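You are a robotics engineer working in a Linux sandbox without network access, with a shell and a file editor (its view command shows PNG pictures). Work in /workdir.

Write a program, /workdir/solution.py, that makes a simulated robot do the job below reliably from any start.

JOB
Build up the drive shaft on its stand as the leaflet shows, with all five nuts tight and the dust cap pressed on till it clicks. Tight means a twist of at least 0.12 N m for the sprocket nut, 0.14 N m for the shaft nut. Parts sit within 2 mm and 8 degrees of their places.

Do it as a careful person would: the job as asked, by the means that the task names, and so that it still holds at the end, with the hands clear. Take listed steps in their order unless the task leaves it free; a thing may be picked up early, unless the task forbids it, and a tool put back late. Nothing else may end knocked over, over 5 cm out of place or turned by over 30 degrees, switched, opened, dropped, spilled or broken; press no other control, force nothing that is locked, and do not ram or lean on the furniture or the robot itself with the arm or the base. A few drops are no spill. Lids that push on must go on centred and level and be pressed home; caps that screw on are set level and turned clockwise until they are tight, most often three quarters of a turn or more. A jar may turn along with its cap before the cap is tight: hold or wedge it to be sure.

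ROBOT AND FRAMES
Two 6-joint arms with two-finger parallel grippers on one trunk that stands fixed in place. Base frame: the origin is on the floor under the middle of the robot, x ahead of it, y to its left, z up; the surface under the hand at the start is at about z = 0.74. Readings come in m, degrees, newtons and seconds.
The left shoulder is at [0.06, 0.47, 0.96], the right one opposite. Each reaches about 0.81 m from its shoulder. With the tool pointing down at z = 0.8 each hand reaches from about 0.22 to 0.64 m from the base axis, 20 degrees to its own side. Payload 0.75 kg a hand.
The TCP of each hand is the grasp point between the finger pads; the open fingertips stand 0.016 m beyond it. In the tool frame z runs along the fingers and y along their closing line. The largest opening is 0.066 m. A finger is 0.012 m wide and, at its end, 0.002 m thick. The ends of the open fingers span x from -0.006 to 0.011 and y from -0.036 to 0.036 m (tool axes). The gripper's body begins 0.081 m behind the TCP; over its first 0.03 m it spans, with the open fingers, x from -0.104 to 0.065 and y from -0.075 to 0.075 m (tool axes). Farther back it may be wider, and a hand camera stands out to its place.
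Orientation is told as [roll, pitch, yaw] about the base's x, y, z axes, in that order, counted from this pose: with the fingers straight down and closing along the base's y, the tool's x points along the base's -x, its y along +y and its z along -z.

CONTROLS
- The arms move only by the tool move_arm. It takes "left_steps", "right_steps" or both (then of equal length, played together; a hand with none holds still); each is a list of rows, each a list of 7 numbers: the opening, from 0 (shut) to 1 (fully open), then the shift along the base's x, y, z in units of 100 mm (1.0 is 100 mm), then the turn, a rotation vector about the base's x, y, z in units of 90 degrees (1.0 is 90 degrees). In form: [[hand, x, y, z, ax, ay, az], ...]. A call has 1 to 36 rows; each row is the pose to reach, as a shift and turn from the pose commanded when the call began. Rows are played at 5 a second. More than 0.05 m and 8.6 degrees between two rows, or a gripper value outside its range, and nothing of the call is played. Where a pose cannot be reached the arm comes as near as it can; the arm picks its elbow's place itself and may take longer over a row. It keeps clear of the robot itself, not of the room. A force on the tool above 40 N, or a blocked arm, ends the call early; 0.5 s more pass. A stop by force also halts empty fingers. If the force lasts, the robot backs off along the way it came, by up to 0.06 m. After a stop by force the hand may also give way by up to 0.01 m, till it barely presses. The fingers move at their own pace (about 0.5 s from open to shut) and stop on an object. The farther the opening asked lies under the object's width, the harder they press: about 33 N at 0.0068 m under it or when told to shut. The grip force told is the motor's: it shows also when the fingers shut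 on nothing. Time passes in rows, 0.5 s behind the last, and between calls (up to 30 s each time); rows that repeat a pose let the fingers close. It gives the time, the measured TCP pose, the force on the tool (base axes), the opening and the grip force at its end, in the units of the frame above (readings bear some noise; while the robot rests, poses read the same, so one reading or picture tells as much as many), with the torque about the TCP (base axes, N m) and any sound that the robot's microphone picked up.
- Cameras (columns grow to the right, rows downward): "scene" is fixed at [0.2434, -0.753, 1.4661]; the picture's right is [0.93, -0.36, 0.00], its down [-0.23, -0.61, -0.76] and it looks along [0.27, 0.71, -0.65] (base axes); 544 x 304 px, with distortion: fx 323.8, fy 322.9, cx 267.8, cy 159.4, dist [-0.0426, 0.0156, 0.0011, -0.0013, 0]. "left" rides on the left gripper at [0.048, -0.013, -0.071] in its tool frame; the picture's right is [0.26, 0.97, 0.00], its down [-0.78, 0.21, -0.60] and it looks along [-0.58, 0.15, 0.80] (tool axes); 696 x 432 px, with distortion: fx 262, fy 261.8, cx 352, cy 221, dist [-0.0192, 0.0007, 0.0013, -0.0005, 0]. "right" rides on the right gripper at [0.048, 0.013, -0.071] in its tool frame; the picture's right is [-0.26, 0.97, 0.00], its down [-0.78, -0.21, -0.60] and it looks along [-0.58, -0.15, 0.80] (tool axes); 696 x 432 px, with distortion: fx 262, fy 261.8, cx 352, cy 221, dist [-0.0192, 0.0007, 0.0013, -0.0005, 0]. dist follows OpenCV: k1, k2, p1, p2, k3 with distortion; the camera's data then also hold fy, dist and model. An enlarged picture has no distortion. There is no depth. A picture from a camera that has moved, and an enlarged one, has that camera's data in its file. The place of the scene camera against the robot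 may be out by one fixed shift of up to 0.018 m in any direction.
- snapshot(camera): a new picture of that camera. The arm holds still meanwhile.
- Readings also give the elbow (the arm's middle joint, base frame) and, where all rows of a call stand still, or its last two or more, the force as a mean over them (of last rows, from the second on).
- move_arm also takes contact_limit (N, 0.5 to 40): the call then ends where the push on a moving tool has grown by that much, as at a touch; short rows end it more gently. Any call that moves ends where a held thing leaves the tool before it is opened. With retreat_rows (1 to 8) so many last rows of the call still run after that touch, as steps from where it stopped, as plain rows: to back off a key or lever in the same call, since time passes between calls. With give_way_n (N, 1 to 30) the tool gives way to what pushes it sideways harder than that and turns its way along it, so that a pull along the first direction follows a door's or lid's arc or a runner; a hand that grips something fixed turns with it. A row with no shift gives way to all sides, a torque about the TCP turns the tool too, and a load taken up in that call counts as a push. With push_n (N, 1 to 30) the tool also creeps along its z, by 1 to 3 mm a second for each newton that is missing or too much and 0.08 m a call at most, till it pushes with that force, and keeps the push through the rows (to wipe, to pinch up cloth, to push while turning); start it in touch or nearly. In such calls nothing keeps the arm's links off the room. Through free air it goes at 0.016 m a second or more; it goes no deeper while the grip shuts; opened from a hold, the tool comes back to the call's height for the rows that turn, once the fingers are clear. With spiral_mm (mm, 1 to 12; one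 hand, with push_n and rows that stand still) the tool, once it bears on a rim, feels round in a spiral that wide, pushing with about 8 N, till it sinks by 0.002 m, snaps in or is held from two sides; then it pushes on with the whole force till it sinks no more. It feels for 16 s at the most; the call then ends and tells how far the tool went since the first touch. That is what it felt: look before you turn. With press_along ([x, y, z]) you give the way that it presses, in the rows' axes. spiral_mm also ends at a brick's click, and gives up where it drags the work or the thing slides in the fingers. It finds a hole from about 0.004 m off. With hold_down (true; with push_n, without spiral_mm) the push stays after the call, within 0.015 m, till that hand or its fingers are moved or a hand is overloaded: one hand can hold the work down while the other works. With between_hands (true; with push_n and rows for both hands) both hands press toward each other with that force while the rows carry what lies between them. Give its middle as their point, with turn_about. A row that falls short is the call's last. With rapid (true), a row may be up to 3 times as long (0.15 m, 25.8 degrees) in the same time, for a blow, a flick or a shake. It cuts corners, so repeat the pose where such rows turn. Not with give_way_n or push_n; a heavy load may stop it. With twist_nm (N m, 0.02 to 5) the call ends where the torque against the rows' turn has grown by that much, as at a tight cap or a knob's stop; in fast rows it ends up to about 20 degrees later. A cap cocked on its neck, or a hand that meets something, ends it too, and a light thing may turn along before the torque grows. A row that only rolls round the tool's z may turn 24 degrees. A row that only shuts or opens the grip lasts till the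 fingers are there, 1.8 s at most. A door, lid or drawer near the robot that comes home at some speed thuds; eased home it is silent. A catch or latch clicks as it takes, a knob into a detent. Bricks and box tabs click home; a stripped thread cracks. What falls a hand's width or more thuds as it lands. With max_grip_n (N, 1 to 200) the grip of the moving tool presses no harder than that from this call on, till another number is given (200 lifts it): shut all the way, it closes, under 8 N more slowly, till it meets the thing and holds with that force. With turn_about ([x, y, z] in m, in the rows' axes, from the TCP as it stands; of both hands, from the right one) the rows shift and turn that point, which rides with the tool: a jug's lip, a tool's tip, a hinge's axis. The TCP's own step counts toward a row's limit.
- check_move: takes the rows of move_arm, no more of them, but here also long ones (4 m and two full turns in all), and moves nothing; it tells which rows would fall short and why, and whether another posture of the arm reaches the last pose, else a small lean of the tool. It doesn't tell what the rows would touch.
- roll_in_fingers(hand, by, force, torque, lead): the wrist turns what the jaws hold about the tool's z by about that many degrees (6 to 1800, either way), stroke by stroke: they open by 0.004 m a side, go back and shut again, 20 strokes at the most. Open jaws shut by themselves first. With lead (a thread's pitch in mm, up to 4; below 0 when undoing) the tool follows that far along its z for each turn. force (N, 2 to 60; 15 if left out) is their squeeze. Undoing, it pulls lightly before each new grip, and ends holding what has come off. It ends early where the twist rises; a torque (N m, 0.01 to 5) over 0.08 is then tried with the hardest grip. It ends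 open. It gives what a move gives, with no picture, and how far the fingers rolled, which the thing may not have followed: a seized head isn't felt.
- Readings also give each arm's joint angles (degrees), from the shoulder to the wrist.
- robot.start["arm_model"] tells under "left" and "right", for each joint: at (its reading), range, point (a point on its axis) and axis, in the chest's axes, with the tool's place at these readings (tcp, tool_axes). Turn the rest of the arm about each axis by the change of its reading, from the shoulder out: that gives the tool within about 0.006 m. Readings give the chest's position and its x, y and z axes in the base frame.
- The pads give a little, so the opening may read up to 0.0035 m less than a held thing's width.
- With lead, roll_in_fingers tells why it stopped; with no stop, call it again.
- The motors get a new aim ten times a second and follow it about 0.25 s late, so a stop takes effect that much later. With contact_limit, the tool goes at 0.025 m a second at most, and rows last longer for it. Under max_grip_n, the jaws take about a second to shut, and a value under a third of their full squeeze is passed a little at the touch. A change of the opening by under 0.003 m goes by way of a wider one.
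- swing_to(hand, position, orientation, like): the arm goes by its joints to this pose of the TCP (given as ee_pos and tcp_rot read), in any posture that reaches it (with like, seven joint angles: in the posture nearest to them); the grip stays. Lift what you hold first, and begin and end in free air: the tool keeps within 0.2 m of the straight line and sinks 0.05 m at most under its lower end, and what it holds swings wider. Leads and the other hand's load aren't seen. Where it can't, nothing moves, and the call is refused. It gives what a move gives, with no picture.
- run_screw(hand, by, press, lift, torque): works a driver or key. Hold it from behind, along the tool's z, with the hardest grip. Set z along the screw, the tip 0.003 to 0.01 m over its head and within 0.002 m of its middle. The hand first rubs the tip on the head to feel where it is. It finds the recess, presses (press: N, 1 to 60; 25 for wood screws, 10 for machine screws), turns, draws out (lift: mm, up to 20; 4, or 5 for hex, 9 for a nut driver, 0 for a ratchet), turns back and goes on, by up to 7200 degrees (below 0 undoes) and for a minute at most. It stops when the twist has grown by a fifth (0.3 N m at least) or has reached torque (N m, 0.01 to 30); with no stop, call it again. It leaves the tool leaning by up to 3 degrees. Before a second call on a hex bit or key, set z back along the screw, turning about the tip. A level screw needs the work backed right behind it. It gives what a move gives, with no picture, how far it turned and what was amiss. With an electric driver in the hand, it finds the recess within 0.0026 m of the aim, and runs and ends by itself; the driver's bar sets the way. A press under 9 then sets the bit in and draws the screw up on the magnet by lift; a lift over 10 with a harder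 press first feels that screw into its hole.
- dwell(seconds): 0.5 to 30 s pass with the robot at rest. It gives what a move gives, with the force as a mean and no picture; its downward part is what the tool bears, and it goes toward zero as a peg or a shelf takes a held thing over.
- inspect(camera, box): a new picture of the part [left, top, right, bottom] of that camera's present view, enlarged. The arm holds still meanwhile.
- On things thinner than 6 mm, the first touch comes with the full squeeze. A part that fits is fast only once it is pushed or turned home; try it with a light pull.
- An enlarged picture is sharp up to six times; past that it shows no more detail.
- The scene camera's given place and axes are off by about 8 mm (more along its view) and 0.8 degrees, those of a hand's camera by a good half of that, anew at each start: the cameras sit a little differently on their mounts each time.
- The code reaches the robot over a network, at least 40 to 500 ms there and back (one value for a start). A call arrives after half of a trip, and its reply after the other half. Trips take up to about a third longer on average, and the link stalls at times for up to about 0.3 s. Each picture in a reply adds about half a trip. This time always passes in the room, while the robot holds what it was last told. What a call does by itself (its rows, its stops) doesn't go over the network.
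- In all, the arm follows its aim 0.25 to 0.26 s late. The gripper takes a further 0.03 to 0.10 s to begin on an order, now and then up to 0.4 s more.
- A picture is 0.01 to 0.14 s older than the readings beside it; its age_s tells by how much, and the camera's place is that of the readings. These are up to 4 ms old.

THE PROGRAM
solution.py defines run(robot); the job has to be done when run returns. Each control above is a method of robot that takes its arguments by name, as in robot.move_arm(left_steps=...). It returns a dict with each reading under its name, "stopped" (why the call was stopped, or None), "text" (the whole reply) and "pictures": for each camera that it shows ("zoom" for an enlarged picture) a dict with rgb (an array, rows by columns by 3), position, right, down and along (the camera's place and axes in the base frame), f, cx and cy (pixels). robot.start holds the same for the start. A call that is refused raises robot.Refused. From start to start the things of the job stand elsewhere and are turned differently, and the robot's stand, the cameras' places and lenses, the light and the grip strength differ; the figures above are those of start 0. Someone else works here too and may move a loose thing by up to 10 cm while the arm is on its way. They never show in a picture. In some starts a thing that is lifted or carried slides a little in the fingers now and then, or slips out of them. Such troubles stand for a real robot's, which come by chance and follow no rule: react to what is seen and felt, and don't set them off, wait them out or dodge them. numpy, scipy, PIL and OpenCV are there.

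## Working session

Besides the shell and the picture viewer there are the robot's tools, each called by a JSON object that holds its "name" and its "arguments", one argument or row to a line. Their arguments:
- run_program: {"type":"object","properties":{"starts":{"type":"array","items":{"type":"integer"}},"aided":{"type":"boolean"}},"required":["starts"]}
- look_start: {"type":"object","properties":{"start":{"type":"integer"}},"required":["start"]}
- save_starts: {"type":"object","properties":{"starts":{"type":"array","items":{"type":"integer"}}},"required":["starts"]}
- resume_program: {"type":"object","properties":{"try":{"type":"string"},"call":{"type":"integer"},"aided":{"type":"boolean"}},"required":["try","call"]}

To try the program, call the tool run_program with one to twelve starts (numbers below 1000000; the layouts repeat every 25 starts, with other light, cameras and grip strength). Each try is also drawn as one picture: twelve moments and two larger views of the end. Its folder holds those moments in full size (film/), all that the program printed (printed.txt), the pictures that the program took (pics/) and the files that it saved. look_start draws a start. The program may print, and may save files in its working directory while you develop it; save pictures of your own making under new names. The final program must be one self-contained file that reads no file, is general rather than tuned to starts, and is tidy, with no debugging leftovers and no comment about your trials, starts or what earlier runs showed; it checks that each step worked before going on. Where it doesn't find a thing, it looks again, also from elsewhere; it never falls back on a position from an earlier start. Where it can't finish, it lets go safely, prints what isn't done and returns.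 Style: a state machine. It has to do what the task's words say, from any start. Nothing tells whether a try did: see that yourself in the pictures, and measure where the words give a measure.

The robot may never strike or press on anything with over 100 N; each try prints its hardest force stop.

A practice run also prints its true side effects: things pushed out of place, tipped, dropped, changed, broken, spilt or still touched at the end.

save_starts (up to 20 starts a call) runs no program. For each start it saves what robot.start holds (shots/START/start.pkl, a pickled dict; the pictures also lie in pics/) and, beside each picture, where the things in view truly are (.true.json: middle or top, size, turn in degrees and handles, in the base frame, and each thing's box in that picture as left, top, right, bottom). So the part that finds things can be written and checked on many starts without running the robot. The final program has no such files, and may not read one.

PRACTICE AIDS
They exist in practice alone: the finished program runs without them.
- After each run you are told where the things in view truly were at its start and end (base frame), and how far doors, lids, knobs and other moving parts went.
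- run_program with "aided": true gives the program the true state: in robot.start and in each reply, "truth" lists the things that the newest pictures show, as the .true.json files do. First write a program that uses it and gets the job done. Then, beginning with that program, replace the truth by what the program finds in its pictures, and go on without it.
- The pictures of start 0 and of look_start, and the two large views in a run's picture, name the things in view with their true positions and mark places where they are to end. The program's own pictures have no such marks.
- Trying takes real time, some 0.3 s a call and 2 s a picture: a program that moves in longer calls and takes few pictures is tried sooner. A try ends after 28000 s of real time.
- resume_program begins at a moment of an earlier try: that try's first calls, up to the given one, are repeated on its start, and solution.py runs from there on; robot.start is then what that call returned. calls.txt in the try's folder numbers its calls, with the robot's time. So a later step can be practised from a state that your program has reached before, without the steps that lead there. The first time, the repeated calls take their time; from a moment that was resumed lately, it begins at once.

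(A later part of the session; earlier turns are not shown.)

```bash
cd /workdir && cat src/d_fit.py src/e_kin.py; grep -n "^def \|^class " src/m_find.py src/h_space.py src/a_geom.py; cat dev/mock.py dev/env.py
```

```text
# ----------------------------------------------------------------------------
# Pictures, and fitting shapes to the edges in them
# ----------------------------------------------------------------------------

class Frame:
    """A pose to be fitted, with what is known of it beforehand (shift and turn, outer axes)."""

    def __init__(self, T, shift=0.0, tilt=0.0, spin=None, height=None):
        self.T = T.copy()
        self.loosen(shift, tilt, spin, height)

    def loosen(self, shift=0.0, tilt=0.0, spin=None, height=None):
        self.prior = self.T.copy()
        spread = np.array([shift, shift, shift if height is None else height,
                           tilt, tilt, tilt if spin is None else spin])
        self.free = bool(spread.any())
        self.weight = np.diag(1 / np.maximum(spread, 1e-6) ** 2)
        self.covariance = np.diag(spread ** 2)


class Body:
    """A shape that rides on a frame. One that is not matched only hides others, by its margin."""

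    def __init__(self, shape, frame, offset=None, matched=True, margin=-0.08 * MM):
        self.shape, self.frame, self.matched, self.margin = shape, frame, matched, margin
        self.offset = np.eye(4) if offset is None else offset

    @property
    def T(self):
        return self.frame.T @ self.offset


class View:
    """A picture whose camera (axes right, down, along) rides on a frame."""

    def __init__(self, picture, frame, offset=None):
        self.rgb = np.ascontiguousarray(picture["rgb"])
        self.frame = frame
        self.offset = np.eye(4) if offset is None else offset
        self.f = np.array([picture["f"], picture.get("fy", picture["f"])], float)
        self.centre = np.array([picture["cx"], picture["cy"]], float)
        self.dist = np.array(picture.get("dist", np.zeros(5)), float)
        self.size = np.array(self.rgb.shape[1::-1])
        self.tensors, self.fingers = {}, []

    @property
    def T(self):
        return self.frame.T @ self.offset

    def distortion(self, xy):
        k1, k2, p1, p2, k3 = self.dist
        x, y = xy[..., 0], xy[..., 1]
        r2 = np.minimum(x * x + y * y, 4)
        bend = r2 * (k1 + r2 * (k2 + r2 * k3))
        return np.stack([x * bend + 2 * p1 * x * y + p2 * (r2 + 2 * x * x),
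                         y * bend + 2 * p2 * x * y + p1 * (r2 + 2 * y * y)], -1)

    def project(self, points):
        local = carry(inv(self.T), points)
        xy = local[..., :2] / np.maximum(local[..., 2:], 1e-3)
        if self.dist.any():
            xy = xy + self.distortion(xy)
        return xy * self.f + self.centre

    def rays(self, pixels):
        seen = xy = (np.asarray(pixels, float) - self.centre) / self.f
        for _ in range(4):
            xy = seen - self.distortion(xy)
        return unit(np.concatenate([xy, np.ones_like(xy[..., :1])], -1)) @ self.T[:3, :3].T

    def on_level(self, pixels, height):
        rays, eye = self.rays(pixels), self.T[:3, 3]
        return eye + rays * (height - eye[2]) / np.minimum(rays[..., 2:], -1e-3)

    def inside(self, pixels, border=3):
        return ((pixels > border) & (pixels < self.size - 1 - border)).all(-1)

    def scale_at(self, point):
        """Pixels to the metre at this point."""
        return self.f[0] / max(carry(inv(self.T), point)[2], 0.02)

    def sample(self, image, pixels):
        grid = np.asarray(pixels, np.float32).reshape(len(pixels), -1, 2)
        return cv2.remap(image, grid, None, cv2.INTER_LINEAR, borderMode=cv2.BORDER_REPLICATE)

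    def tensor(self, blur):
        """Products of the colour gradients (xx, xy, yy), in units of the picture's grain."""
        if blur not in self.tensors:
            image = cv2.GaussianBlur(np.log(self.rgb.astype(np.float32) + 30), (0, 0), blur)
            gx, gy = (cv2.Scharr(image, cv2.CV_32F, *order, scale=blur / 32) for order in ((1, 0), (0, 1)))
            tensor = np.dstack([(gx * gx).sum(2), (gx * gy).sum(2), (gy * gy).sum(2)])
            grain = np.percentile((tensor[..., 0] + tensor[..., 2])[::4, ::4], 40)
            self.tensors[blur] = tensor / (4 * grain + 0.008 ** 2)
        return self.tensors[blur]

    def edge_strength(self, pixels, normals, blur):
        """How strong an edge runs across each normal; pixels is (points, samples, 2)."""
        xx, xy, yy = np.moveaxis(self.sample(self.tensor(blur), pixels), -1, 0)
        nx, ny = normals[:, :1], normals[:, 1:]
        across = nx * nx * xx + 2 * nx * ny * xy + ny * ny * yy
        return np.sqrt(np.maximum(across - 4 * (xx + yy - across), 0))


def in_sight(points, eye, bodies):
    """Which points no body hides from the eye."""
    keep = np.ones(len(points), bool)
    rays = unit(points - eye)
    for body in bodies:
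        T = body.T
        offset = carry(T, body.shape.middle) - eye
        near = keep & (np.linalg.norm(np.cross(rays, offset), axis=1) < body.shape.extent + 2 * MM)
        if near.any():
            back = inv(T)
            keep[near] = ~body.shape.hides(carry(back, points[near]), carry(back, eye), body.margin)
    return keep


def visible_edges(view, body, bodies):
    """A body's edge points that the view can see: points, pixels, picture normals, gradients."""
    camera, T = view.T, body.T
    eye = camera[:3, 3]
    bodies = [*bodies, *view.fingers]
    points, tangents = body.shape.edges(carry(inv(T), eye))
    points, tangents = carry(T, points), tangents @ T[:3, :3].T
    keep = view.inside(view.project(points)) & ((points - eye) @ camera[:3, 2] > 0.02)
    keep &= np.abs((unit(points - eye) * tangents).sum(1)) < 0.98
    keep[keep] = in_sight(points[keep], eye, bodies)
    points, tangents = points[keep], tangents[keep]
    pixels = view.project(points)
    run = unit(view.project(points + 1e-4 * tangents) - pixels)
    normals = np.c_[-run[:, 1], run[:, 0]]
    local = carry(inv(camera), points)
    scaled = normals * view.f
    gradient = np.c_[scaled, -(scaled * local[:, :2]).sum(1) / local[:, 2]] / local[:, 2:]
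    return points, pixels, normals, gradient @ camera[:3, :3].T


def edges_across(view, pixels, normals, reach, count=5):
    """The strongest edges within reach pixels along each normal: their offsets and strengths (0 to 1)."""
    blur = 0.8 if reach < 9 else 1.3 if reach < 25 else 2.2
    stride = 0.5 if reach < 9 else 1.0
    steps = np.arange(-math.ceil(reach) - 1, math.ceil(reach) + 1.1, stride)
    grid = pixels[:, None] + normals[:, None] * steps[None, :, None]
    profile = view.edge_strength(grid, normals, blur) * view.inside(grid, 1)
    before, here, after = profile[:, :-2], profile[:, 1:-1], profile[:, 2:]
    peaks = np.where((here > before) & (here >= after), here, 0)
    places = steps[1:-1] + stride * 0.5 * (before - after) / np.minimum(before - 2 * here + after, -1e-6)
    best = np.argsort(-peaks, 1)[:, :count]
    strength = np.take_along_axis(peaks, best, 1)
    return np.take_along_axis(places, best, 1), strength ** 2 / (strength ** 2 + 3 * strength + 2)


def pose_jacobian(points, gradient, frame):
    return np.c_[gradient, np.cross(points - frame.T[:3, 3], gradient)]


def fit(views, bodies, reaches, ties=()):
    """Moves the free frames till the bodies' edges lie on the pictures' edges.

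    One round is made for each reach (how far to search, in metres at the body). A tie
    (frame, other, relative pose, spreads) holds two frames softly together.
    """
    frames = list({id(x.frame): x.frame for x in [*views, *bodies] if x.frame.free}.values())
    slot = {id(frame): slice(6 * k, 6 * k + 6) for k, frame in enumerate(frames)}
    size = 6 * len(frames)
    for reach in reaches:
        rows = []
        for view, body in itertools.product(views, bodies):
            if not body.matched or not (body.frame.free or view.frame.free) or body.frame is view.frame:
                continue
            points, pixels, normals, gradient = visible_edges(view, body, bodies)
            if len(points) == 0:
                continue
            scale = view.scale_at(points.mean(0))
            span = float(np.clip(reach * scale, 2.5, 70))
            J = np.zeros((len(points), size))
            for frame, sign in ((body.frame, 1), (view.frame, -1)):
                if frame.free:
                    J[:, slot[id(frame)]] += sign * pose_jacobian(points, gradient, frame)
            floor = max(0.6, 0.07 * MM * scale)
            rows.append((J, *edges_across(view, pixels, normals, span),
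                         np.tile([span, floor], (len(points), 1))))
        if not rows:
            return
        J, places, strength, widths = (np.vstack(column) for column in zip(*rows))
        prior, pull = prior_terms(frames, slot, ties)
        step = np.zeros(size)
        for share in np.geomspace(0.45, 0.16, 7):
            width = np.maximum(widths[:, :1] * share, widths[:, 1:])
            match = strength * np.exp(-0.5 * ((places - (J @ step)[:, None]) / width) ** 2)
            match /= (match.sum(1, keepdims=True) + 0.12) * (2.0 * width) ** 2
            information = prior + J.T @ (J * match.sum(1, keepdims=True))
            step = np.linalg.solve(information, pull + J.T @ (match * places).sum(1))
        covariance = np.linalg.inv(information)
        for frame in frames:
            where = slot[id(frame)]
            frame.T, frame.covariance = nudged(frame.T, step[where]), covariance[where, where]


def prior_terms(frames, slot, ties):
    size = 6 * len(frames)
    prior, pull = np.zeros((size, size)), np.zeros(size)
    for frame in frames:
        where = slot[id(frame)]
        prior[where, where] = frame.weight
        pull[where] = frame.weight @ difference(frame.prior, frame.T)
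    for frame, other, relative, spread in ties:
        wanted = other.T @ relative
        axes = np.kron(np.eye(2), other.T[:3, :3].T)
        J = np.zeros((6, size))
        if frame.free:
            J[:, slot[id(frame)]] = np.eye(6)
        if other.free:
            J[:, slot[id(other)]] = -np.eye(6)
            J[:3, slot[id(other)]][:, 3:] = skew(wanted[:3, 3] - other.T[:3, 3])
        J = axes @ J / np.asarray(spread)[:, None]
        prior += J.T @ J
        pull += J.T @ (axes @ difference(wanted, frame.T) / spread)
    return prior, pull


def agreement(views, body, bodies, tolerance=0.2 * MM):
    """How well a body's visible edges are borne out (0 to 1), and how many points say so."""
    marks = [np.zeros(0)]
    for view in views:
        points, pixels, normals, _ = visible_edges(view, body, bodies)
        if len(points):
            width = max(0.9, tolerance * view.scale_at(points.mean(0)))
            places, strength = edges_across(view, pixels, normals, min(3 * width, 8.9))
            marks.append((strength * np.exp(-0.5 * (places / width) ** 2)).max(1))
    marks = np.concatenate(marks)
    return float(marks.sum() / (len(marks) + 5)), len(marks)


# ----------------------------------------------------------------------------
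# Arm kinematics. A hand's frame lies between its fingertips, with the tool's axes
# ----------------------------------------------------------------------------

SIDES = {"left": 1, "right": -1}
UPPER_ARM, FOREARM, WRIST, ELBOW_SET = 0.3059, 0.3, 0.1997, 11.25 * DEG
LOWEST = np.array([-175, -104, 13, -175, -105, -175]) * DEG
HIGHEST = np.array([175, 70, 178, 175, 126, 175]) * DEG
EASY_LOWEST = np.array([-160, -90, 24, -160, 14, -170]) * DEG
EASY_HIGHEST = np.array([160, 68.5, 150, 160, 118, 170]) * DEG
TCP_TO_HAND = pose(None, [0.0034, 0, 0.018])
TOOL_DOWN = np.diag([-1.0, 1.0, -1.0])


def shoulder(hand):
    return np.array([0.06, 0.47 * SIDES[hand], 0.96])


def turn_y(angle):
    return turn([0, angle, 0])


def chain(hand, q):
    """The hand's pose at these joint angles, and a point on each joint's axis with its direction."""
    waist = turn_z(q[0])
    forearm = waist @ turn_y(q[1] + q[2])
    rolled = forearm @ turn_z(q[3])
    R = rolled @ turn_y(q[4]) @ turn_z(q[5])
    base = shoulder(hand)
    elbow = base + UPPER_ARM * (waist @ turn_y(q[1] + ELBOW_SET))[:, 2]
    wrist = elbow + FOREARM * forearm[:, 2]
    points = np.array([base, base, elbow, wrist, wrist, wrist])
    axes = np.array([UP, waist[:, 1], waist[:, 1], forearm[:, 2], rolled[:, 1], R[:, 2]])
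    return pose(R, wrist + WRIST * R[:, 2]) @ TCP_TO_HAND, points, axes


def jacobian(hand, q):
    T, points, axes = chain(hand, q)
    return np.vstack([np.cross(axes, T[:3, 3] - points).T, axes.T])


def solve_joints(hand, T):
    """Joint angles that put the hand at T with the wrist bent forward; None where there are none."""
    T = T @ inv(TCP_TO_HAND)
    wrist = T[:3, 3] - WRIST * T[:3, 2] - shoulder(hand)
    bend = (wrist @ wrist - UPPER_ARM ** 2 - FOREARM ** 2) / (2 * UPPER_ARM * FOREARM)
    if abs(bend) >= 1:
        return None
    bend = math.acos(bend)
    lean = math.atan2(norm(wrist[:2]), wrist[2])
    lean -= math.atan2(FOREARM * math.sin(bend), UPPER_ARM + FOREARM * math.cos(bend))
    R = (turn_z(heading(wrist)) @ turn_y(lean + bend)).T @ T[:3, :3]
    q = np.array([heading(wrist), lean - ELBOW_SET, bend + ELBOW_SET,
                  heading(R[:2, 2]), math.acos(min(R[2, 2], 1)), heading(R[2, :2] * [-1, 1])])
    return q if (q > LOWEST).all() and (q < HIGHEST).all() else None


def read_joints(reply, hand):
    side = -SIDES[hand]
    return np.delete(reply[hand + "_joint angles"], 2) * DEG * [side, 1, 1, side, 1, side]


def read_hand(reply, hand):
    R = Rotation.from_euler("xyz", reply[hand + "_tcp_rot"], degrees=True).as_matrix()
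    return pose(R @ TOOL_DOWN, reply[hand + "_ee_pos"]) @ TCP_TO_HAND


def read_camera(picture):
    u, _, v = np.linalg.svd(np.array([picture["right"], picture["down"], picture["along"]], float).T)
    return pose(u @ v, picture["position"])


def nominal_mount(hand):
    """The pose of the hand's camera in the hand's frame, as the robot tells it."""
    side = SIDES[hand]
    right, ahead = np.array([0.256 * side, 0.9667, 0]), np.array([-0.577, 0.1527 * side, 0.8024])
    return inv(TCP_TO_HAND) @ read_camera({"position": [0.048, -0.0129 * side, -0.0704],
                                           "right": right, "down": np.cross(ahead, right), "along": ahead})


class ArmModel:
    """Where a hand truly is at given readings: errors of the joints' zeros, the base and the tool."""

    SPREAD = np.r_[np.array([1.5, 1.0, 1.0, 3.5, 1.7, 4.0]) * DEG,
                   [2 * MM] * 3, [0.2 * DEG] * 3, [1.5 * MM] * 3, [0.35 * DEG] * 3]

    def __init__(self, hand, errors=np.zeros(18)):
        self.hand, self.errors, self.zeros = hand, errors, errors[:6]
        self.base = shifted(turned_about(np.eye(4), shoulder(hand), errors[9:12]), errors[6:9])
        self.tool = nudged(np.eye(4), errors[12:])

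    def hand_at(self, q):
        return self.base @ chain(self.hand, q + self.zeros)[0] @ self.tool

    def joints_for(self, T):
        q = solve_joints(self.hand, inv(self.base) @ T @ inv(self.tool))
        return None if q is None else q - self.zeros

    def easy_joints(self, T, lenient=False):
        """Joint angles for T that keep away from the stretched elbow, the straight wrist and the stops.

        The elbow also has to stay over the robot's deck, for a wall may stand right beside it.
        """
        q, more = self.joints_for(T), 3.5 * DEG * lenient
        if q is None or (q < EASY_LOWEST - more).any() or (q > EASY_HIGHEST + more).any():
            return None
        elbow = UPPER_ARM * math.sin(q[1] + ELBOW_SET) * along(q[0])
        return q if elbow[0] > -0.075 - more / 4 and elbow[1] * SIDES[self.hand] < 0.035 + more / 4 else None
src/m_find.py:13:def hues_of(view):
src/m_find.py:22:def unexplained(cell, view, hues):
src/m_find.py:36:def share_of_hue(views, maps, points, hue):
src/m_find.py:49:def board_edge(x, y):
src/m_find.py:56:def resting_poses(kind, x, y, fallen):
src/m_find.py:80:def likely_poses(cell, kind, count, views, maps, spots, fallen):
src/m_find.py:108:def unspun(T, like, period=None):
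src/m_find.py:114:def fit_shape(kind, T, views, hiding, shift, tilt, height=None, spun=False):
src/m_find.py:142:def best_views(kind, T, views, scenery):
src/m_find.py:158:def levelled(cell, kind, T):
src/m_find.py:168:def best_fit(kind, starts, more, view, hiding, *leeway):
src/m_find.py:177:def refit(cell, part, view):
src/m_find.py:187:def recognise(cell, views, hues, spots, kinds, fallen):
src/m_find.py:209:def find_parts(cell, views, spots, fallen=False):
src/h_space.py:7:def box(low, high, T=np.eye(4)):
src/h_space.py:13:def rod(a, b, radius):
src/h_space.py:17:def obstacles_of(shape, T):
src/h_space.py:21:def skin(low, high, step):
src/h_space.py:28:def skin_of(shape):
src/h_space.py:43:def hand_skin():
src/h_space.py:51:def finger_skin():
src/h_space.py:63:def fingers_skin(gap):
src/h_space.py:68:def forearm_skin(hand, q):
src/h_space.py:75:def arm_obstacles(arm, q=None):
src/h_space.py:84:class Space:
src/h_space.py:112:def find_way(space, arm, goal, load=None, margin=0.025):
src/a_geom.py:23:def pose(R=None, p=(0, 0, 0)):
src/a_geom.py:31:def inv(T):
src/a_geom.py:35:def carry(T, points):
src/a_geom.py:39:def turn(vector):
src/a_geom.py:43:def turn_vector(R):
src/a_geom.py:47:def turn_z(angle):
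src/a_geom.py:51:def unit(v):
src/a_geom.py:55:def norm(v):
src/a_geom.py:59:def wrap(angle, period=2 * math.pi):
src/a_geom.py:63:def angle_between(a, b):
src/a_geom.py:67:def swing(a, b):
src/a_geom.py:75:def heading(v):
src/a_geom.py:79:def along(azimuth):
src/a_geom.py:83:def nudged(T, step):
src/a_geom.py:88:def shifted(T, shift):
src/a_geom.py:92:def difference(T, origin):
src/a_geom.py:97:def turned_about(T, point, vector):
src/a_geom.py:102:def skew(v):
# runs the whole state machine on a kinematic stand-in, with the picture fits replaced by the expected answer
import sys,os,glob,pickle
for f in sorted(glob.glob('/workdir/src/[a-z]_*.py')): exec(compile(open(f).read(),f,'exec'))
exec(compile(open('/workdir/dev/wrap.py').read(),'wrap','exec'))
KINDS={s[0].name:s[0] for s in LEAFLET}
S=int(sys.argv[1]); os.makedirs(f'/tmp/mock{S}',exist_ok=True); os.chdir(f'/tmp/mock{S}')
for f in glob.glob('*'): os.remove(f)
D=pickle.load(open(f'/workdir/runs/029_start{S}/survey.pkl','rb'))
class Fake:
    class Refused(Exception): pass
    def __init__(s):
        s.start=pickle.load(open('/workdir/shots/0/start.pkl','rb')); s.q={h:read_joints(s.start,h) for h in SIDES}; s.aim={h:read_hand(s.start,h)@inv(TCP_TO_HAND) for h in SIDES}; s.gap={h:.066 for h in SIDES}; s.t=0; s.sq={h:0 for h in SIDES}
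    def reply(s,**k):
        r=dict(stopped=None,text='',time_s=s.t,**k)
        for h in SIDES:
            T=chain(h,s.q[h])[0]@inv(TCP_TO_HAND); side=-SIDES[h]
            r.update({h+'_ee_pos':T[:3,3],h+'_tcp_rot':Rotation.from_matrix(T[:3,:3]@TOOL_DOWN).as_euler('xyz',degrees=True),h+'_joint angles':np.insert(s.q[h]/DEG*[side,1,1,side,1,side],2,0),h+'_finger_gap':s.gap[h],h+'_grasp_force':s.sq[h],h+'_ft_force':[0,0,0],h+'_wrist_torque':[0,0,0]})
        return r
    def move_arm(s,rapid=False,**k):
        (h,rows),=k.items(); h=h[:-6]; o=s.aim[h]; last=np.zeros(6); assert 0<len(rows)<=36; job=Dev.job; extra={}
        for r in rows:
            assert 0<=r[0]<=1 and all(type(x) in (float,np.float64) for x in r)
            T=nudged(o,np.array(r[1:])/([10]*3+[2/math.pi]*3)); d=difference(T,s.aim[h]); assert norm(d[:3])<.05*(3 if rapid else 1) and norm(d[3:])<8.6*DEG*(3 if rapid else 1),d
            s.aim[h]=T; q=solve_joints(h,T@TCP_TO_HAND)
            if q is None: note('MOCK unreachable row')
            else:
                if np.abs(q-s.q[h]).max()>35*DEG: note('MOCK jump',(q-s.q[h])/DEG)
                s.q[h]=np.clip(s.q[h],q-STICKING,q+STICKING)
            s.t+=.2
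        s.t+=.8; gap=rows[-1][0]*.066; a=job.cell.arms[h]; H=a.model.hand_at(s.q[h])
        p=a.held or min(job.cell.parts,key=lambda p:norm(p.centre-H[:3,3]),default=None)
        s.gap[h],s.sq[h]=gap,0
        if p and (a.held or norm(p.centre-H[:3,3])<.025) and gap<p.kind.width:
            s.gap[h],s.sq[h]=p.kind.width-.001,30
            if p.kind in THREADS and p.mounted and p.T[2,3]<job.seat.final+1e-5:
                s.tight=getattr(s,'tight',0)+1; s.gap[h]+=.002*(s.tight%4==0)
            if p.kind is CAP and (H@a.hold)[2,3]<job.seat.final-.002: extra['heard']='snap'
        return s.reply(**extra)
    def picture(s,h):
        T=chain(h,s.q[h])[0]@nominal_mount(h); s.t+=.3
        return dict(s.start['pictures'][h],position=T[:3,3],right=T[:3,0],down=T[:3,1],along=T[:3,2])
    def snapshot(s,camera): return dict(pictures={camera:s.picture(camera)})
    def inspect(s,camera,box): return dict(pictures={'zoom':s.picture(camera)})
def sight(self,view,doubt,guess=None):
    self.T=shifted(D['stand'],(MAT_TOP-D['stand'][2,3])*UP); view.arm.model=ArmModel(view.arm.hand,D['arms'][view.arm.hand][1]); return True
Stand.sight=sight
def find_parts(c,views,spots,fallen=False):
    if not c.parts: c.parts=[Part(KINDS[n],levelled(c,KINDS[n],shifted(T,-.0011*UP))) for n,T in pickle.load(open(f'/workdir/dev/found{S}.pkl','rb'))]
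    else: c.parts+=[Part(p.kind,p.T) for p in c.doubted[-1:]]
real_fit=fit
def fit(views,bodies,reaches,ties=()): real_fit(views,bodies,reaches[:0])
def agreement(views,body,bodies,tolerance=0): return .7,100
_fs=fit_shape
def fit_shape(kind,T,*a): _fs(kind,T,*a); return T,.7
def fit_group(view,group,*a): return .7,np.eye(4)
if len(sys.argv)>2: exec(sys.argv[2])
run(Fake())
import sys,os,glob,pickle,json,re
from PIL import Image
for f in sorted(glob.glob('/workdir/src/[a-z]_*.py')): exec(compile(open(f).read(),f,'exec'))
exec(compile(open('/workdir/dev/wrap.py').read(),'wrap','exec'))
KINDS={s[0].name:s[0] for s in LEAFLET}
QUIET=True
def note(*a):
    if not QUIET: print(' '.join(fmt(x) for x in a))
def show(*a): pass
def states(run,s): return records(f'/workdir/runs/{run}_start{s}/states.pkl')
def job_at(run,s,n,name=None):
    r=[r for r in states(run,s) if r[0]<=n and name in (None,r[1])][-1]; j=unpick(r[4],None); Dev.job=j; Dev.true_stand=r[3]; j.n=r[0]; return j
def log_of(run,s): return [(int(l.split()[0]),l.split()[2],l.strip()) for l in open(f'/workdir/runs/{run}_start{s}/log.txt') if re.match(r'\d+ \d+s ',l)]
def vecs(l): return [np.array(v.split(),float) for v in re.findall(r'\[([-\d. ]+)\]',l)]
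def views_of(run,s): return records(f'/workdir/runs/{run}_start{s}/views.pkl')
def revive(job,d):
    c=job.cell; a=c.arms[d['hand']]; c.stand.T=d['stand']; c.parts=[Part(KINDS[n],T) for n,T,m in d['parts']]
    for p,(n,T,m) in zip(c.parts,d['parts']): p.mounted=m
    for b in c.arms.values(): b.held=None
    a.held=None if d['held'] is None else c.parts[d['held']]; a.hold=d['hold']; a.q=d['q']; a.gap=d['gap']; Dev.truth=d['truth']; p=dict(d['pic'])
    v=View(p,Frame(d['T']),d['mount']) if 'rgb' in p else View(dict(p,rgb=np.array(Image.open(d['path']).convert('RGB'))),Frame(d['T']),d['mount'])
    v.arm,v.q,v.fingers,v.picture=a,d['q'],a.fingers(v.frame),p; return v
def overlay(view,bodies,hiding=(),sc=1):
    im=cv2.resize(view.rgb,None,fx=sc,fy=sc,interpolation=cv2.INTER_AREA); cols=[(255,0,255),(0,255,255),(255,255,0),(0,255,0),(255,128,0)]
    for k,b in enumerate(bodies):
        for p in visible_edges(view,b,[*bodies,*hiding])[1]: cv2.circle(im,tuple(int(round(x)) for x in ((p+0.5)*sc-0.5)*16),13,cols[k%5],-1,cv2.LINE_AA,4)
    return im
def sheet(ims,out='/tmp/m.png',W=1500,labels=None):
    x=y=rh=0;pos=[];w=0
    for i in ims:
        if x+i.shape[1]>W and x>0: x=0;y+=rh;rh=0
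        pos.append((x,y)); x+=i.shape[1]; rh=max(rh,i.shape[0]); w=max(w,x)
    M=np.zeros((y+rh,w,3),np.uint8)
    for k,(i,(x,y)) in enumerate(zip(ims,pos)):
        M[y:y+i.shape[0],x:x+i.shape[1]]=i
        if labels: cv2.putText(M,str(labels[k]),(x+3,y+14),0,0.5,(255,255,0),1,cv2.LINE_AA)
    Image.fromarray(M).save(out)
def views_of(run,s):
    base=f'/workdir/runs/{run}_start{s}'; V=records(base+'/views.pkl'); calls=[l.split()[-1] for l in open(base+'/calls.txt')]
    pics=[p for p in sorted(glob.glob(base+'/pics/*.png'),key=lambda p:int(os.path.basename(p).split('_')[0])) if not os.path.basename(p).startswith('000')]
    for d in V: d['path']=pics[sum(c in('inspect','snapshot') for c in calls[:d['n']])-1-max(0,sum(c in('inspect','snapshot') for c in calls)-len(pics))]
    return V
def view_at(run,s,n,tag=None):
    d=[d for d in views_of(run,s) if d['n']==n and tag in (None,d['tag'])][-1]; j=job_at(run,s,n); return j,d,revive(j,d)
def montage(items,sc=.7,W=1500):
    ims=[];labs=[]
    for run,s,n,tag in items:
        j,d,v=view_at(run,s,n,tag); ims.append(overlay(v,[Body(KINDS[d['kind']].shape,Frame(d['found']))],[],sc)[::-1,::-1].copy()); labs.append(f"{s}/{n} {d['tag']} {d['score']:.2f}")
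    sheet(ims,labels=labs,W=W)
```

```bash
cd /workdir && cat src/c_parts.py | sed -n 1,140p; sed -n '/^def best_fit/,/^def find_parts/p' src/m_find.py; ls runs* 2>/dev/null | head -40; ls
```

```text
# ----------------------------------------------------------------------------
# The parts of the drive shaft (mm; each stands on z = 0, its axis along z)
# ----------------------------------------------------------------------------

def ring_shape(radius, height, bore, bevel, sink, spacing=1.8):
    shape, hole = Shape(spacing), Outline(bore)
    shape.block(Outline(radius), 0, height, hole, bevel, bevel)
    shape.mouth(hole, height, sink)
    shape.mouth(hole, 0, -sink)
    return shape


def bearing_shape():
    shape = ring_shape(20, 12, 8.8, 0.5, 0.6, 2.5)
    for radius, z in itertools.product((11.5, 17.1), (0, 12)):
        shape.rim(Outline(radius), z)
    shape.rim(Outline(16.4), 11.6)
    return shape


def clamp_shape():
    shape, hole = Shape(2.2), Outline(8.8)
    shape.block(Outline(21.72), 0, 2.9, hole)
    shape.block(Outline(12.62), 2.9, 11.8, hole)
    shape.mouth(hole, 11.8, 0.85)
    shape.mouth(hole, 0)
    return shape


def around(radius, count, first=0.0):
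    return [radius * along(first + 2 * math.pi * k / count)[:2] for k in range(count)]


def hub_shape(radius, pin_circle, pin_radius, pin_top, pin_bevel):
    shape, hole = Shape(2.2), two_flats(17.4, 14.5)
    shape.block(Outline(radius), 0, 7, hole, 0.5, 0.5)
    shape.block(Outline(14), 7, 22, hole, 1.0)
    shape.mouth(hole, 22)
    shape.mouth(hole, 0)
    for at in around(pin_circle, 4):
        shape.block(Outline(pin_radius, at=at), 7, pin_top, None, pin_bevel)
    return shape


def wheel_shape(holes, bevel):
    shape, hole = Shape(2.8), Outline(14.3)
    shape.block(Outline(23), 3, 15, hole, bevel)
    shape.mouth(hole, 15, bevel)
    shape.mouth(hole, 0)
    for radius, at in holes:
        shape.rim(Outline(radius, at=at), 3)
    return shape


def disc_shape():
    vents = around(47.1, 12) + around(54.2, 12, 15 * DEG)
    shape = wheel_shape([(3.45, at) for at in around(31, 4)] + [(2.15, at) for at in vents], 0.55)
    shape.block(Outline(60), 0, 3, Outline(14.3))
    return shape


def sprocket_shape():
    shape = wheel_shape([(4.45, at) for at in around(38, 4) + around(41, 4, 45 * DEG)], 0.0)
    shape.solid(Outline(54), 0, 3, Outline(14.3))
    pitch = 2 * math.pi / 56
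    for gap, side in itertools.product(np.arange(56) * pitch, (-1, 1)):
        shape.line(54.1 * along(gap + side * 0.11 * pitch) + 3 * UP,
                   57.8 * along(gap + side * 0.44 * pitch) + 3 * UP, 1)
    return shape


def nut_shape(across_flats, height, bore, collar=0.0):
    shape, hole = Shape(1.5), Outline(bore)
    shape.block(hexagon(across_flats), collar, height, hole)
    if collar:
        shape.block(Outline(8.8), 0, collar, hole)
    shape.mouth(hole, height)
    shape.mouth(hole, 0)
    return shape


def cap_shape():
    shape = Shape(1.5)
    shape.block(Outline(14), 0, 18.0)
    shape.wall(Outline(13.6), 18.0, 20.7)
    shape.rim(Outline(13.6), 20.7)
    shape.solid(Outline(13.6), 18.0, 20.7)
    shape.solid(Outline(9.4), 20.7, 22.0)
    shape.mouth(Outline(12), 0)
    return shape


def plate_shape():
    shape = Shape(3.0)
    shape.block(rectangle(119.8, 149.6), 3.6, 14.9)
    shape.block(Outline(21.7), 14.9, 22.5)
    shape.block(Outline(11.6), 22.5, 26.7)
    return shape


def shaft_shape():
    shape, bar, thread = Shape(1.5), two_flats(16.7, 13.7), Outline(5.2)
    shape.wall(bar, 28, 124)
    shape.wall(bar, 124, 151.4)
    shape.solid(bar, 26.7, 151.7)
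    shape.rim(bar, 151.7)
    shape.rim(bar.grown(-1.7), 154)
    shape.solid(bar.grown(-1.7), 151.7, 154)
    shape.wall(thread, 155, 174.4)
    shape.solid(thread, 154, 175.1)
    shape.rim(Outline(4.7), 175.1)
    return shape


def stick_shape():
    shape = Shape()
    shape.block(rectangle(40, 6), 0, 8)
    return shape


def finger_shape(side):
    """A wedge that ends at z = 0, its gripping edge on y = 0."""
    shape, mirror = Shape(), np.array([1, side, 1])
    tip = np.array([[5, -0.12, 0], [-5, -0.12, 0], [5, 1.54, 0], [-5, 1.54, 0]]) * mirror
    back = np.array([[12.5, 3.93, -40], [-19.6, 3.93, -40], [12.7, 19.2, -40], [-19.6, 19.2, -40]]) * mirror
    shape.line(tip[0], tip[1], 8)
    shape.line(tip[0], tip[2], 2)
    for k in range(3):
        shape.line(tip[k], back[k], 20)
    for x in (2.9, -9.6):
        shape.line(np.array([-1.3, 1.67, -17.7]) * mirror, np.array([x, 3.93, -40]) * mirror, 8)
    faces = ConvexHull(np.vstack([tip, tip + 1.9 * (back - tip)]) * MM).equations
    shape.solids.append((Convex(np.unique(faces.round(7), axis=0) * [1, 1, 1, -1]), None))
    shape.extent *= 2.5
    return shape
def best_fit(kind, starts, more, view, hiding, *leeway):
    """The best fit to one view from any of the starts, or from more of them if those leave doubt."""
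    best = starts[0], 0.0
    for k, T in enumerate(starts + more):
        if k < len(starts) or best[1] < WELL_SEEN:
            best = max(best, fit_shape(kind, T, [view], hiding, *leeway), key=lambda found: found[1])
    return best


def refit(cell, part, view):
    """Fits a loose part to a close view of it; returns its pose and how well the view bears it out."""
    kind, flat = part.kind, part.T[2, 2] > 0.9999
    starts = [part.T] + [turned_over(kind, part.T)] * (part.lying and not kind.reversible)
    more = [shifted(part.T, 3 * MM * along(a * DEG)) for a in (0, 120, 240)]
    T, score = best_fit(kind, starts, more, view, cell.scenery(without=part),
                        2.5 * MM, (1.5 if flat else 4) * DEG, (1.2 if flat else 2) * MM, not part.lying)
    return levelled(cell, kind, T), score


def recognise(cell, views, hues, spots, kinds, fallen):
    """Adds to the cell's parts the best finds of these kinds (one for each entry); returns their kinds."""
    maps, scenery = [unexplained(cell, *each) for each in zip(views, hues)], cell.scenery()
    found, added = [], []
    for kind in dict.fromkeys(kinds):
        for T in likely_poses(cell, kind, kinds.count(kind) + 2, views, maps, spots, fallen):
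            seen = best_views(kind, T, views, scenery)
            if seen:
                T, score = fit_shape(kind, T, seen, scenery, 2 * MM + kind.radius / 15, 5 * DEG, 1.5 * MM, abs(T[2, 2]) > 0.4)
                part = Part(kind, levelled(cell, kind, T))
                doubts = [other for other in cell.doubted if other.kind is kind and norm(other.centre - part.centre) < 6 * MM]
                part.shunned = [hand for other in doubts for hand in other.shunned]
                found.append((score - 0.06 * len(doubts), part))
    for score, part in sorted(found, key=lambda each: -each[0]):
        if score > RECOGNISED and added.count(part.kind) < kinds.count(part.kind) \
                and not any(part.overlaps(other) for other in cell.parts):
            cell.parts.append(part)
            added.append(part.kind)
            note("found", part.kind.name, score, part.centre * 1e3, math.acos(part.T[2, 2]) / DEG)  # dev
    return added


def find_parts(cell, views, spots, fallen=False):
002_start1
003_start1
004_start1
005_start1
006_start1
007_start1
008_start1
008_start3
008_start6
009_start1
009_start6
010_start1
011_start1
012_start0
012_start3
013_start0
014_start1
015_start0
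015_start1
015_start4
016_start1
017_start1
018_start1
018_start7
019_start1
020_start1
021_start1
022_start1
023_start1
024_start1
025_start1
026_start1
027_start1
028_start1
029_start25
029_start26
029_start27
029_start28
029_start29
029_start30
__pycache__
dev
mont.py
pics
runs
shots
solution.py
src
start0
```

```bash
cd /workdir && sed -n '/^def unspun/,/^def best_fit/p' src/m_find.py; sed -n 84,151p src/h_space.py; cat dev/a1.py dev/lg.sh; for s in 50 51 52 53 54 55 56 57 58 59; do echo "== $s"; grep -E "TROUBLE|END|CRASH" runs/030_start$s/log.txt | cut -c1-130 | awk '{k=$4" "$5" "$6" "$7" "$8" "$9" "$10" "$11; if(k!=p) print; p=k}' | head -8; done
```

```text
def unspun(T, like, period=None):
    """The pose T turned about its own axis till it is most like another: by whole periods, or freely."""
    spin = heading(like[:3, 0] @ swing(T[:3, 2], like[:3, 2]) @ T[:3, :2])
    return T @ pose(turn_z(spin - wrap(spin, period) if period else spin))


def fit_shape(kind, T, views, hiding, shift, tilt, height=None, spun=False):
    """Fits a part to the views, starting at T; returns its pose and how well the pictures bear it out.

    With spun, its turn about its own axis is unknown and is searched for.
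    """
    frame = Frame(T @ kind.middle, shift, tilt, max(tilt, 10 * DEG) if spun else tilt, height)
    body = Body(kind.shape, frame, inv(kind.middle))
    bodies = [body, *hiding]
    reaches = np.geomspace(max(2 * shift, 1.5 * MM), 0.6 * MM, 6)

    def try_spins(spins, tolerance):
        start, marks = frame.T, []
        for spin in spins:
            frame.T = start @ pose(turn_z(spin))
            marks.append(agreement(views, body, bodies, tolerance)[0])
        best = pose(turn_z(spins[int(np.argmax(marks))]))
        frame.T, frame.prior = start @ best, frame.prior @ best

    if spun and kind.period:
        fit(views, bodies, reaches[:3 if kind.radius > 30 * MM else 1])
        try_spins(np.arange(0, kind.alike - 0.01, min(1.5 * MM / kind.radius, 12 * DEG)), 0.9 * MM)
        fit(views, bodies, reaches[1:])
        try_spins(np.arange(0, kind.period - 0.01, kind.alike), 0.3 * MM)
    else:
        fit(views, bodies, reaches)
    return unspun(body.T, T, kind.period), agreement(views, body, bodies)[0]


def best_views(kind, T, views, scenery):
    """The views that show most of a part at T, each free to give a little."""
    def shown(view):
        points = carry(T, kind.skin[::3])
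        points = points[view.inside(view.project(points))]
        share = in_sight(points, view.T[:3, 3], scenery + view.fingers).sum() / len(kind.skin[::3])
        return share ** 2 * view.scale_at(T[:3, 3]) * (share > 0.5)

    chosen = []
    for mark, k in sorted(((shown(view), k) for k, view in enumerate(views)), reverse=True)[:3]:
        if mark > 0:
            chosen.append(copy.copy(views[k]))
            chosen[-1].frame = Frame(views[k].frame.T, 1.2 * MM, 0.02 * DEG)
    return chosen


def levelled(cell, kind, T):
    """A pose that is nearly flat on the mat or the table, made quite so; any other, kept above the table."""
    x, y, _ = carry(inv(cell.board), (T @ kind.middle)[:3, 3])
    for rest in resting_poses(kind, x, y, False)[:1]:
        if rest[2, 2] == 1 and angle_between(T[:3, 2], UP) < 4 * DEG and abs((cell.board @ rest - T)[2, 3]) < 4 * MM:
            return pose(turn_z(heading(T[:, 0])), (cell.board @ rest)[:3, 3])
    level = MAT_TOP if board_edge(x, y)[0] < -kind.radius else TABLE_TOP
    return shifted(T, max(0.0, level - carry(T, kind.shape.points)[:, 2].min()) * UP)


def best_fit(kind, starts, more, view, hiding, *leeway):
class Space:
    def __init__(self, obstacles):
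        self.back = np.array([inv(T) for T, _ in obstacles])
        self.size = np.array([size for _, size in obstacles])

    def distances(self, points, which=slice(None)):
        back, size = self.back[which], self.size[which, None]
        local = np.abs(points @ back[:, :3, :3].transpose(0, 2, 1) + back[:, None, :3, 3])
        flat = np.maximum(np.hypot(local[..., 0], local[..., 1]) - size[..., 0],
                          (local[..., :2] - size[..., 1:3]).max(-1))
        tall = local[..., 2] - size[..., 3]
        return np.where((flat > 0) & (tall > 0), np.hypot(flat, tall), np.maximum(flat, tall))

    def clearance(self, points, enough=0.05):
        """The least distance from these points to an obstacle, told up to enough."""
        middle = (points.min(0) + points.max(0)) / 2
        near = self.distances(middle[None])[:, 0] < norm(points.max(0) - middle) + enough
        return min(float(self.distances(points, near).min()), enough) if near.any() else enough

    def room(self, arm, q, gap, load=None, enough=0.05):
        """The clearance of the arm at q: that of the fingers with their load, and that of the rest."""
        T = arm.model.hand_at(q)
        tips = fingers_skin(gap) if load is None else np.vstack([fingers_skin(gap), load])
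        rest = min(self.clearance(carry(T, HAND_SKIN), enough),
                   self.clearance(forearm_skin(arm.hand, q + arm.model.zeros), enough))
        return self.clearance(carry(T, tips), enough), rest


def find_way(space, arm, goal, load=None, margin=0.025):
    """Joint angles to pass through on the way to goal, with the arm clear all along; None if none are found."""
    def room(q):
        return min(space.room(arm, q, arm.gap, load, margin))

    ends = [(arm.model.hand_at(q), room(q)) for q in (arm.q, goal)]

    def clear(a, b):
        size = difference(arm.model.hand_at(b), arm.model.hand_at(a))
        count = math.ceil(max(norm(size[:3]) + 0.2 * norm(size[3:]), 0.4 * np.abs(b - a).max()) / 0.018) + 1
        for share in sorted((np.arange(count) + 1) / count, key=lambda share: abs(share - 0.5)):
            q = a + share * (b - a)
            place = arm.model.hand_at(q)[:3, 3]
            if room(q) < min(margin, *(min(0.7 * had, had - 1e-3) + 0.15 * norm(place - T[:3, 3]) for T, had in ends)):
                return False
        return True

    def exits(T):
        inward = unit((shoulder(arm.hand) - T[:3, 3]) * [1, 1, 0])
        ways = [UP, unit(UP + inward), -T[:3, 2], unit(0.3 * UP - T[:3, 2] * [1, 1, 0])]
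        return [arm.model.easy_joints(shifted(T, length * way)) for length in (0.06, 0.13, 0.21) for way in ways]

    lofty = [np.array([q[0], lift * DEG, 105 * DEG, *q[3:]]) for q in (arm.q, goal) for lift in (-15, 10)]
    stops = [arm.q, goal] + [q for q in exits(ends[0][0]) + exits(ends[1][0]) + lofty if q is not None]
    lengths = np.abs((np.array(stops)[:, None] - stops) * [1.5, 1.5, 1.2, 0.6, 0.6, 0.5]).max(2) + 0.12
    checked = set()
    while True:
        before = dijkstra(lengths, indices=1, return_predecessors=True)[1]
        if before[0] < 0:
            return None
        way = [0]
        while way[-1] != 1:
            way.append(before[way[-1]])
        for a, b in zip(way, way[1:]):
            if (a, b) not in checked and not clear(stops[a], stops[b]):
                lengths[a, b] = lengths[b, a] = np.inf
                break
            checked.add((a, b))
        else:
            return [stops[k] for k in way[1:]]
import re,sys
for s in sys.argv[2:]:
    L=open(f'runs/{sys.argv[1]}_start{s}/log.txt').read().split('\n'); plan=hold=peek=top=''; print('#',s); n=0
    for i,l in enumerate(L):
        w=l.split()
        if len(w)<3: continue
        if w[2]=='plan': m=re.match(r'\S+ \S+ plan (.*?) [\d.]+ (\w)\w+ (\S+)',l); plan=m[1].split()[-1][:5]+' '+m[2]+m[3][:-3]; n=0
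        if w[2]=='hold': hold=l[l.find('err')+3:l.find(' tilt')]
        if w[2]=='peek': peek=' '.join(w[3:4]+w[5:8])
        if w[2]=='top': top=' '.join(w[3:5])
        if w[2:4]==['==','mount'] and int(w[4])<10 and n==0:
            n+=1; out=[]
            for m in L[i+1:]:
                v=m.split()
                if v[2]=='lower': out.append('%.0f'%float(v[6]))
                if v[2]=='ease': out.append('e')
                if v[2]=='TROUBLE': out.append('X')
                if v[2]=='==': break
            print(w[0],plan,'pk',peek,'err',hold,'top',top,''.join(x if x in 'eX' else ' '+x for x in out))
#!/bin/sh
# dev/lg.sh run start from to
awk -v a=$3 -v b=$4 '$1>=a && $1<=b && $3!="=="' /workdir/runs/$1_start$2/log.txt | sed 's/ @.*//; s/\([0-9]\)\.00/\1/g; s/^\([0-9]*\) [0-9]*s /\1 /' | cut -c1-${5:-150}
== 50
84 150s TROUBLE Caught the ball bearing has caught on an edge @ mount:2536 lower:2217 ease_in:2232
125 203s TROUBLE Caught the short spacer has caught on an edge @ mount:2536 lower:2217 ease_in:2232
211 330s TROUBLE Caught the clamp plate has caught on an edge @ mount:2536 lower:2217 ease_in:2232
247 389s TROUBLE Caught the long spacer has caught on an edge @ mount:2536 lower:2217 ease_in:2232
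369 556s TROUBLE Caught the chain sprocket sticks on its way down @ mount:2536 lower:2220
384 575s TROUBLE Caught the chain sprocket has caught on an edge @ mount:2536 lower:2217 ease_in:2232
404 599s TROUBLE Caught the chain sprocket sticks on its way down @ mount:2536 lower:2220
514 848s TROUBLE Trouble the fingers do not get down beside the sprocket nut @ pick:2495 take_up:2071 close_on:2059
== 51
166 291s TROUBLE Caught the brake disc has caught on an edge @ mount:2536 lower:2217 ease_in:2232
221 377s TROUBLE Stopped the left arm was stopped: stopped in row 10 (left hand): the force on the tool passed its limit at 42 N (
554 1048s TROUBLE Trouble the sprocket nut is not seen on its seat @ check:2557 measure_mounted:2290
570 1067s TROUBLE Lost the sprocket nut is not where it was @ check:2555
694 1224s END real 3802 cpu 137
== 52
83 150s TROUBLE Caught the ball bearing sticks on its way down @ mount:2536 lower:2220
258 424s TROUBLE Caught the ball bearing has caught on an edge @ mount:2536 lower:2217 ease_in:2232
283 454s TROUBLE Caught the ball bearing sticks on its way down @ mount:2536 lower:2220
317 513s TROUBLE Caught the short spacer has caught on an edge @ mount:2536 lower:2217 ease_in:2232
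321 517s TROUBLE Trouble the short spacer has shifted in the fingers @ align:2524
331 530s TROUBLE Caught the short spacer has caught on an edge @ mount:2536 lower:2217 ease_in:2232
401 630s TROUBLE Trouble the sprocket nut has shifted in the fingers @ align:2524
575 1012s TROUBLE Trouble the fingers do not get down beside the sprocket nut @ pick:2495 take_up:2071 close_on:2059
== 53
66 133s TROUBLE Trouble the fingers do not get down beside the ball bearing @ pick:2495 take_up:2071 close_on:2059
140 276s TROUBLE Caught the red disc hub sticks on its way down @ mount:2536 lower:2220
189 357s TROUBLE Lost the clamp plate is not where it was @ plan:2479
313 553s END real 1330 cpu 60
== 54
168 293s TROUBLE Stopped the right arm was stopped: stopped in row 9 (right hand): the held thing left the tool; the commanded pos
190 331s TROUBLE Trouble the fingers do not get down beside the clamp plate @ pick:2495 take_up:2071 close_on:2059
211 363s TROUBLE Caught the clamp plate has caught on an edge @ mount:2536 lower:2217 ease_in:2232
214 367s TROUBLE Trouble the clamp plate is not seen in the fingers @ align:2517 measure_hold:2091
249 396s TROUBLE Trouble the clamp plate has slipped from the fingers @ align:2517 measure_hold:2080
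251 401s END real 1075 cpu 55
== 55
116 187s TROUBLE Caught the short spacer sticks on its way down @ mount:2536 lower:2220
117 190s TROUBLE Stopped the left arm was stopped: stopped in row 12 (left hand): the force on the tool passed its limit at 40 N (
131 206s TROUBLE Caught the short spacer has caught on an edge @ mount:2536 lower:2217 ease_in:2232
295 425s TROUBLE Trouble the red disc hub is not seen in the fingers @ pick:2495 take_up:2073 measure_hold:2091
339 493s TROUBLE Caught the brake disc has caught on an edge @ mount:2536 lower:2217 ease_in:2232
414 595s TROUBLE Caught the brake disc sticks on its way down @ mount:2536 lower:2220
435 622s TROUBLE Caught the brake disc has caught on an edge @ mount:2536 lower:2217 ease_in:2232
452 647s TROUBLE Stopped the left arm was stopped: stopped in row 12 (left hand): the force on the tool passed its limit at 40 N (
== 56
235 367s TROUBLE Caught the ball bearing sticks on its way down @ mount:2536 lower:2220
273 414s TROUBLE Caught the short spacer has caught on an edge @ mount:2536 lower:2217 ease_in:2232
307 460s TROUBLE Caught the blue sprocket hub sticks on its way down @ mount:2536 lower:2220
565 1019s TROUBLE Trouble the sprocket nut is not seen in the fingers @ pick:2495 take_up:2073 measure_hold:2091
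569 1024s TROUBLE Trouble the sprocket nut has shifted in the fingers @ align:2524
585 1044s TROUBLE Trouble the sprocket nut is not seen on its seat @ check:2557 measure_mounted:2290
600 1066s TROUBLE Lost the sprocket nut is not where it was @ check:2555
688 1251s TROUBLE Trouble the sprocket nut is not seen on its seat @ screw:2575 screw_down:2404 look:2330 measure_mounted:2290
== 57
224 373s TROUBLE Caught the ball bearing has caught on an edge @ mount:2536 lower:2217 ease_in:2232
236 387s TROUBLE Caught the ball bearing sticks on its way down @ mount:2536 lower:2220
325 519s TROUBLE Caught the chain sprocket has caught on an edge @ mount:2536 lower:2217 ease_in:2232
347 554s TROUBLE Trouble the sprocket nut is not seen in the fingers @ pick:2495 take_up:2073 measure_hold:2091
351 560s TROUBLE Trouble the sprocket nut has shifted in the fingers @ align:2524
355 566s TROUBLE Trouble the sprocket is not seen in its place @ align:2520 sight_sprocket:2178
370 585s TROUBLE Trouble the sprocket nut is not seen on its seat @ check:2557 measure_mounted:2290
385 617s TROUBLE Lost the sprocket nut is not where it was @ check:2555
== 58
131 224s TROUBLE Caught the red disc hub has caught on an edge @ mount:2536 lower:2217 ease_in:2232
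338 549s TROUBLE Lost the chain sprocket is not where it was @ approach:2487 confirm_take:2048
398 646s TROUBLE Caught the sprocket nut does not meet its thread @ mount:2539 start_thread:2241
410 658s TROUBLE Caught the sprocket nut has caught on an edge @ mount:2536 lower:2217 ease_in:2232
414 661s TROUBLE Trouble the sprocket nut has shifted in the fingers @ align:2524
492 777s TROUBLE Trouble the sprocket is not seen in its place @ screw:2575 screw_down:2404 look:2330 measure_mounted:2283 sight_s
496 785s END real 2211 cpu 81
== 59
270 544s TROUBLE Caught the blue sprocket hub sticks on its way down @ mount:2536 lower:2220
285 567s TROUBLE Caught the blue sprocket hub has caught on an edge @ mount:2536 lower:2217 ease_in:2232
416 879s TROUBLE Trouble the sprocket nut is not seen on its seat @ check:2557 measure_mounted:2290
431 919s TROUBLE Lost the sprocket nut is not where it was @ check:2555
668 1395s TROUBLE Caught the sprocket nut does not meet its thread @ mount:2539 start_thread:2241
884 1823s END real 4944 cpu 120
```

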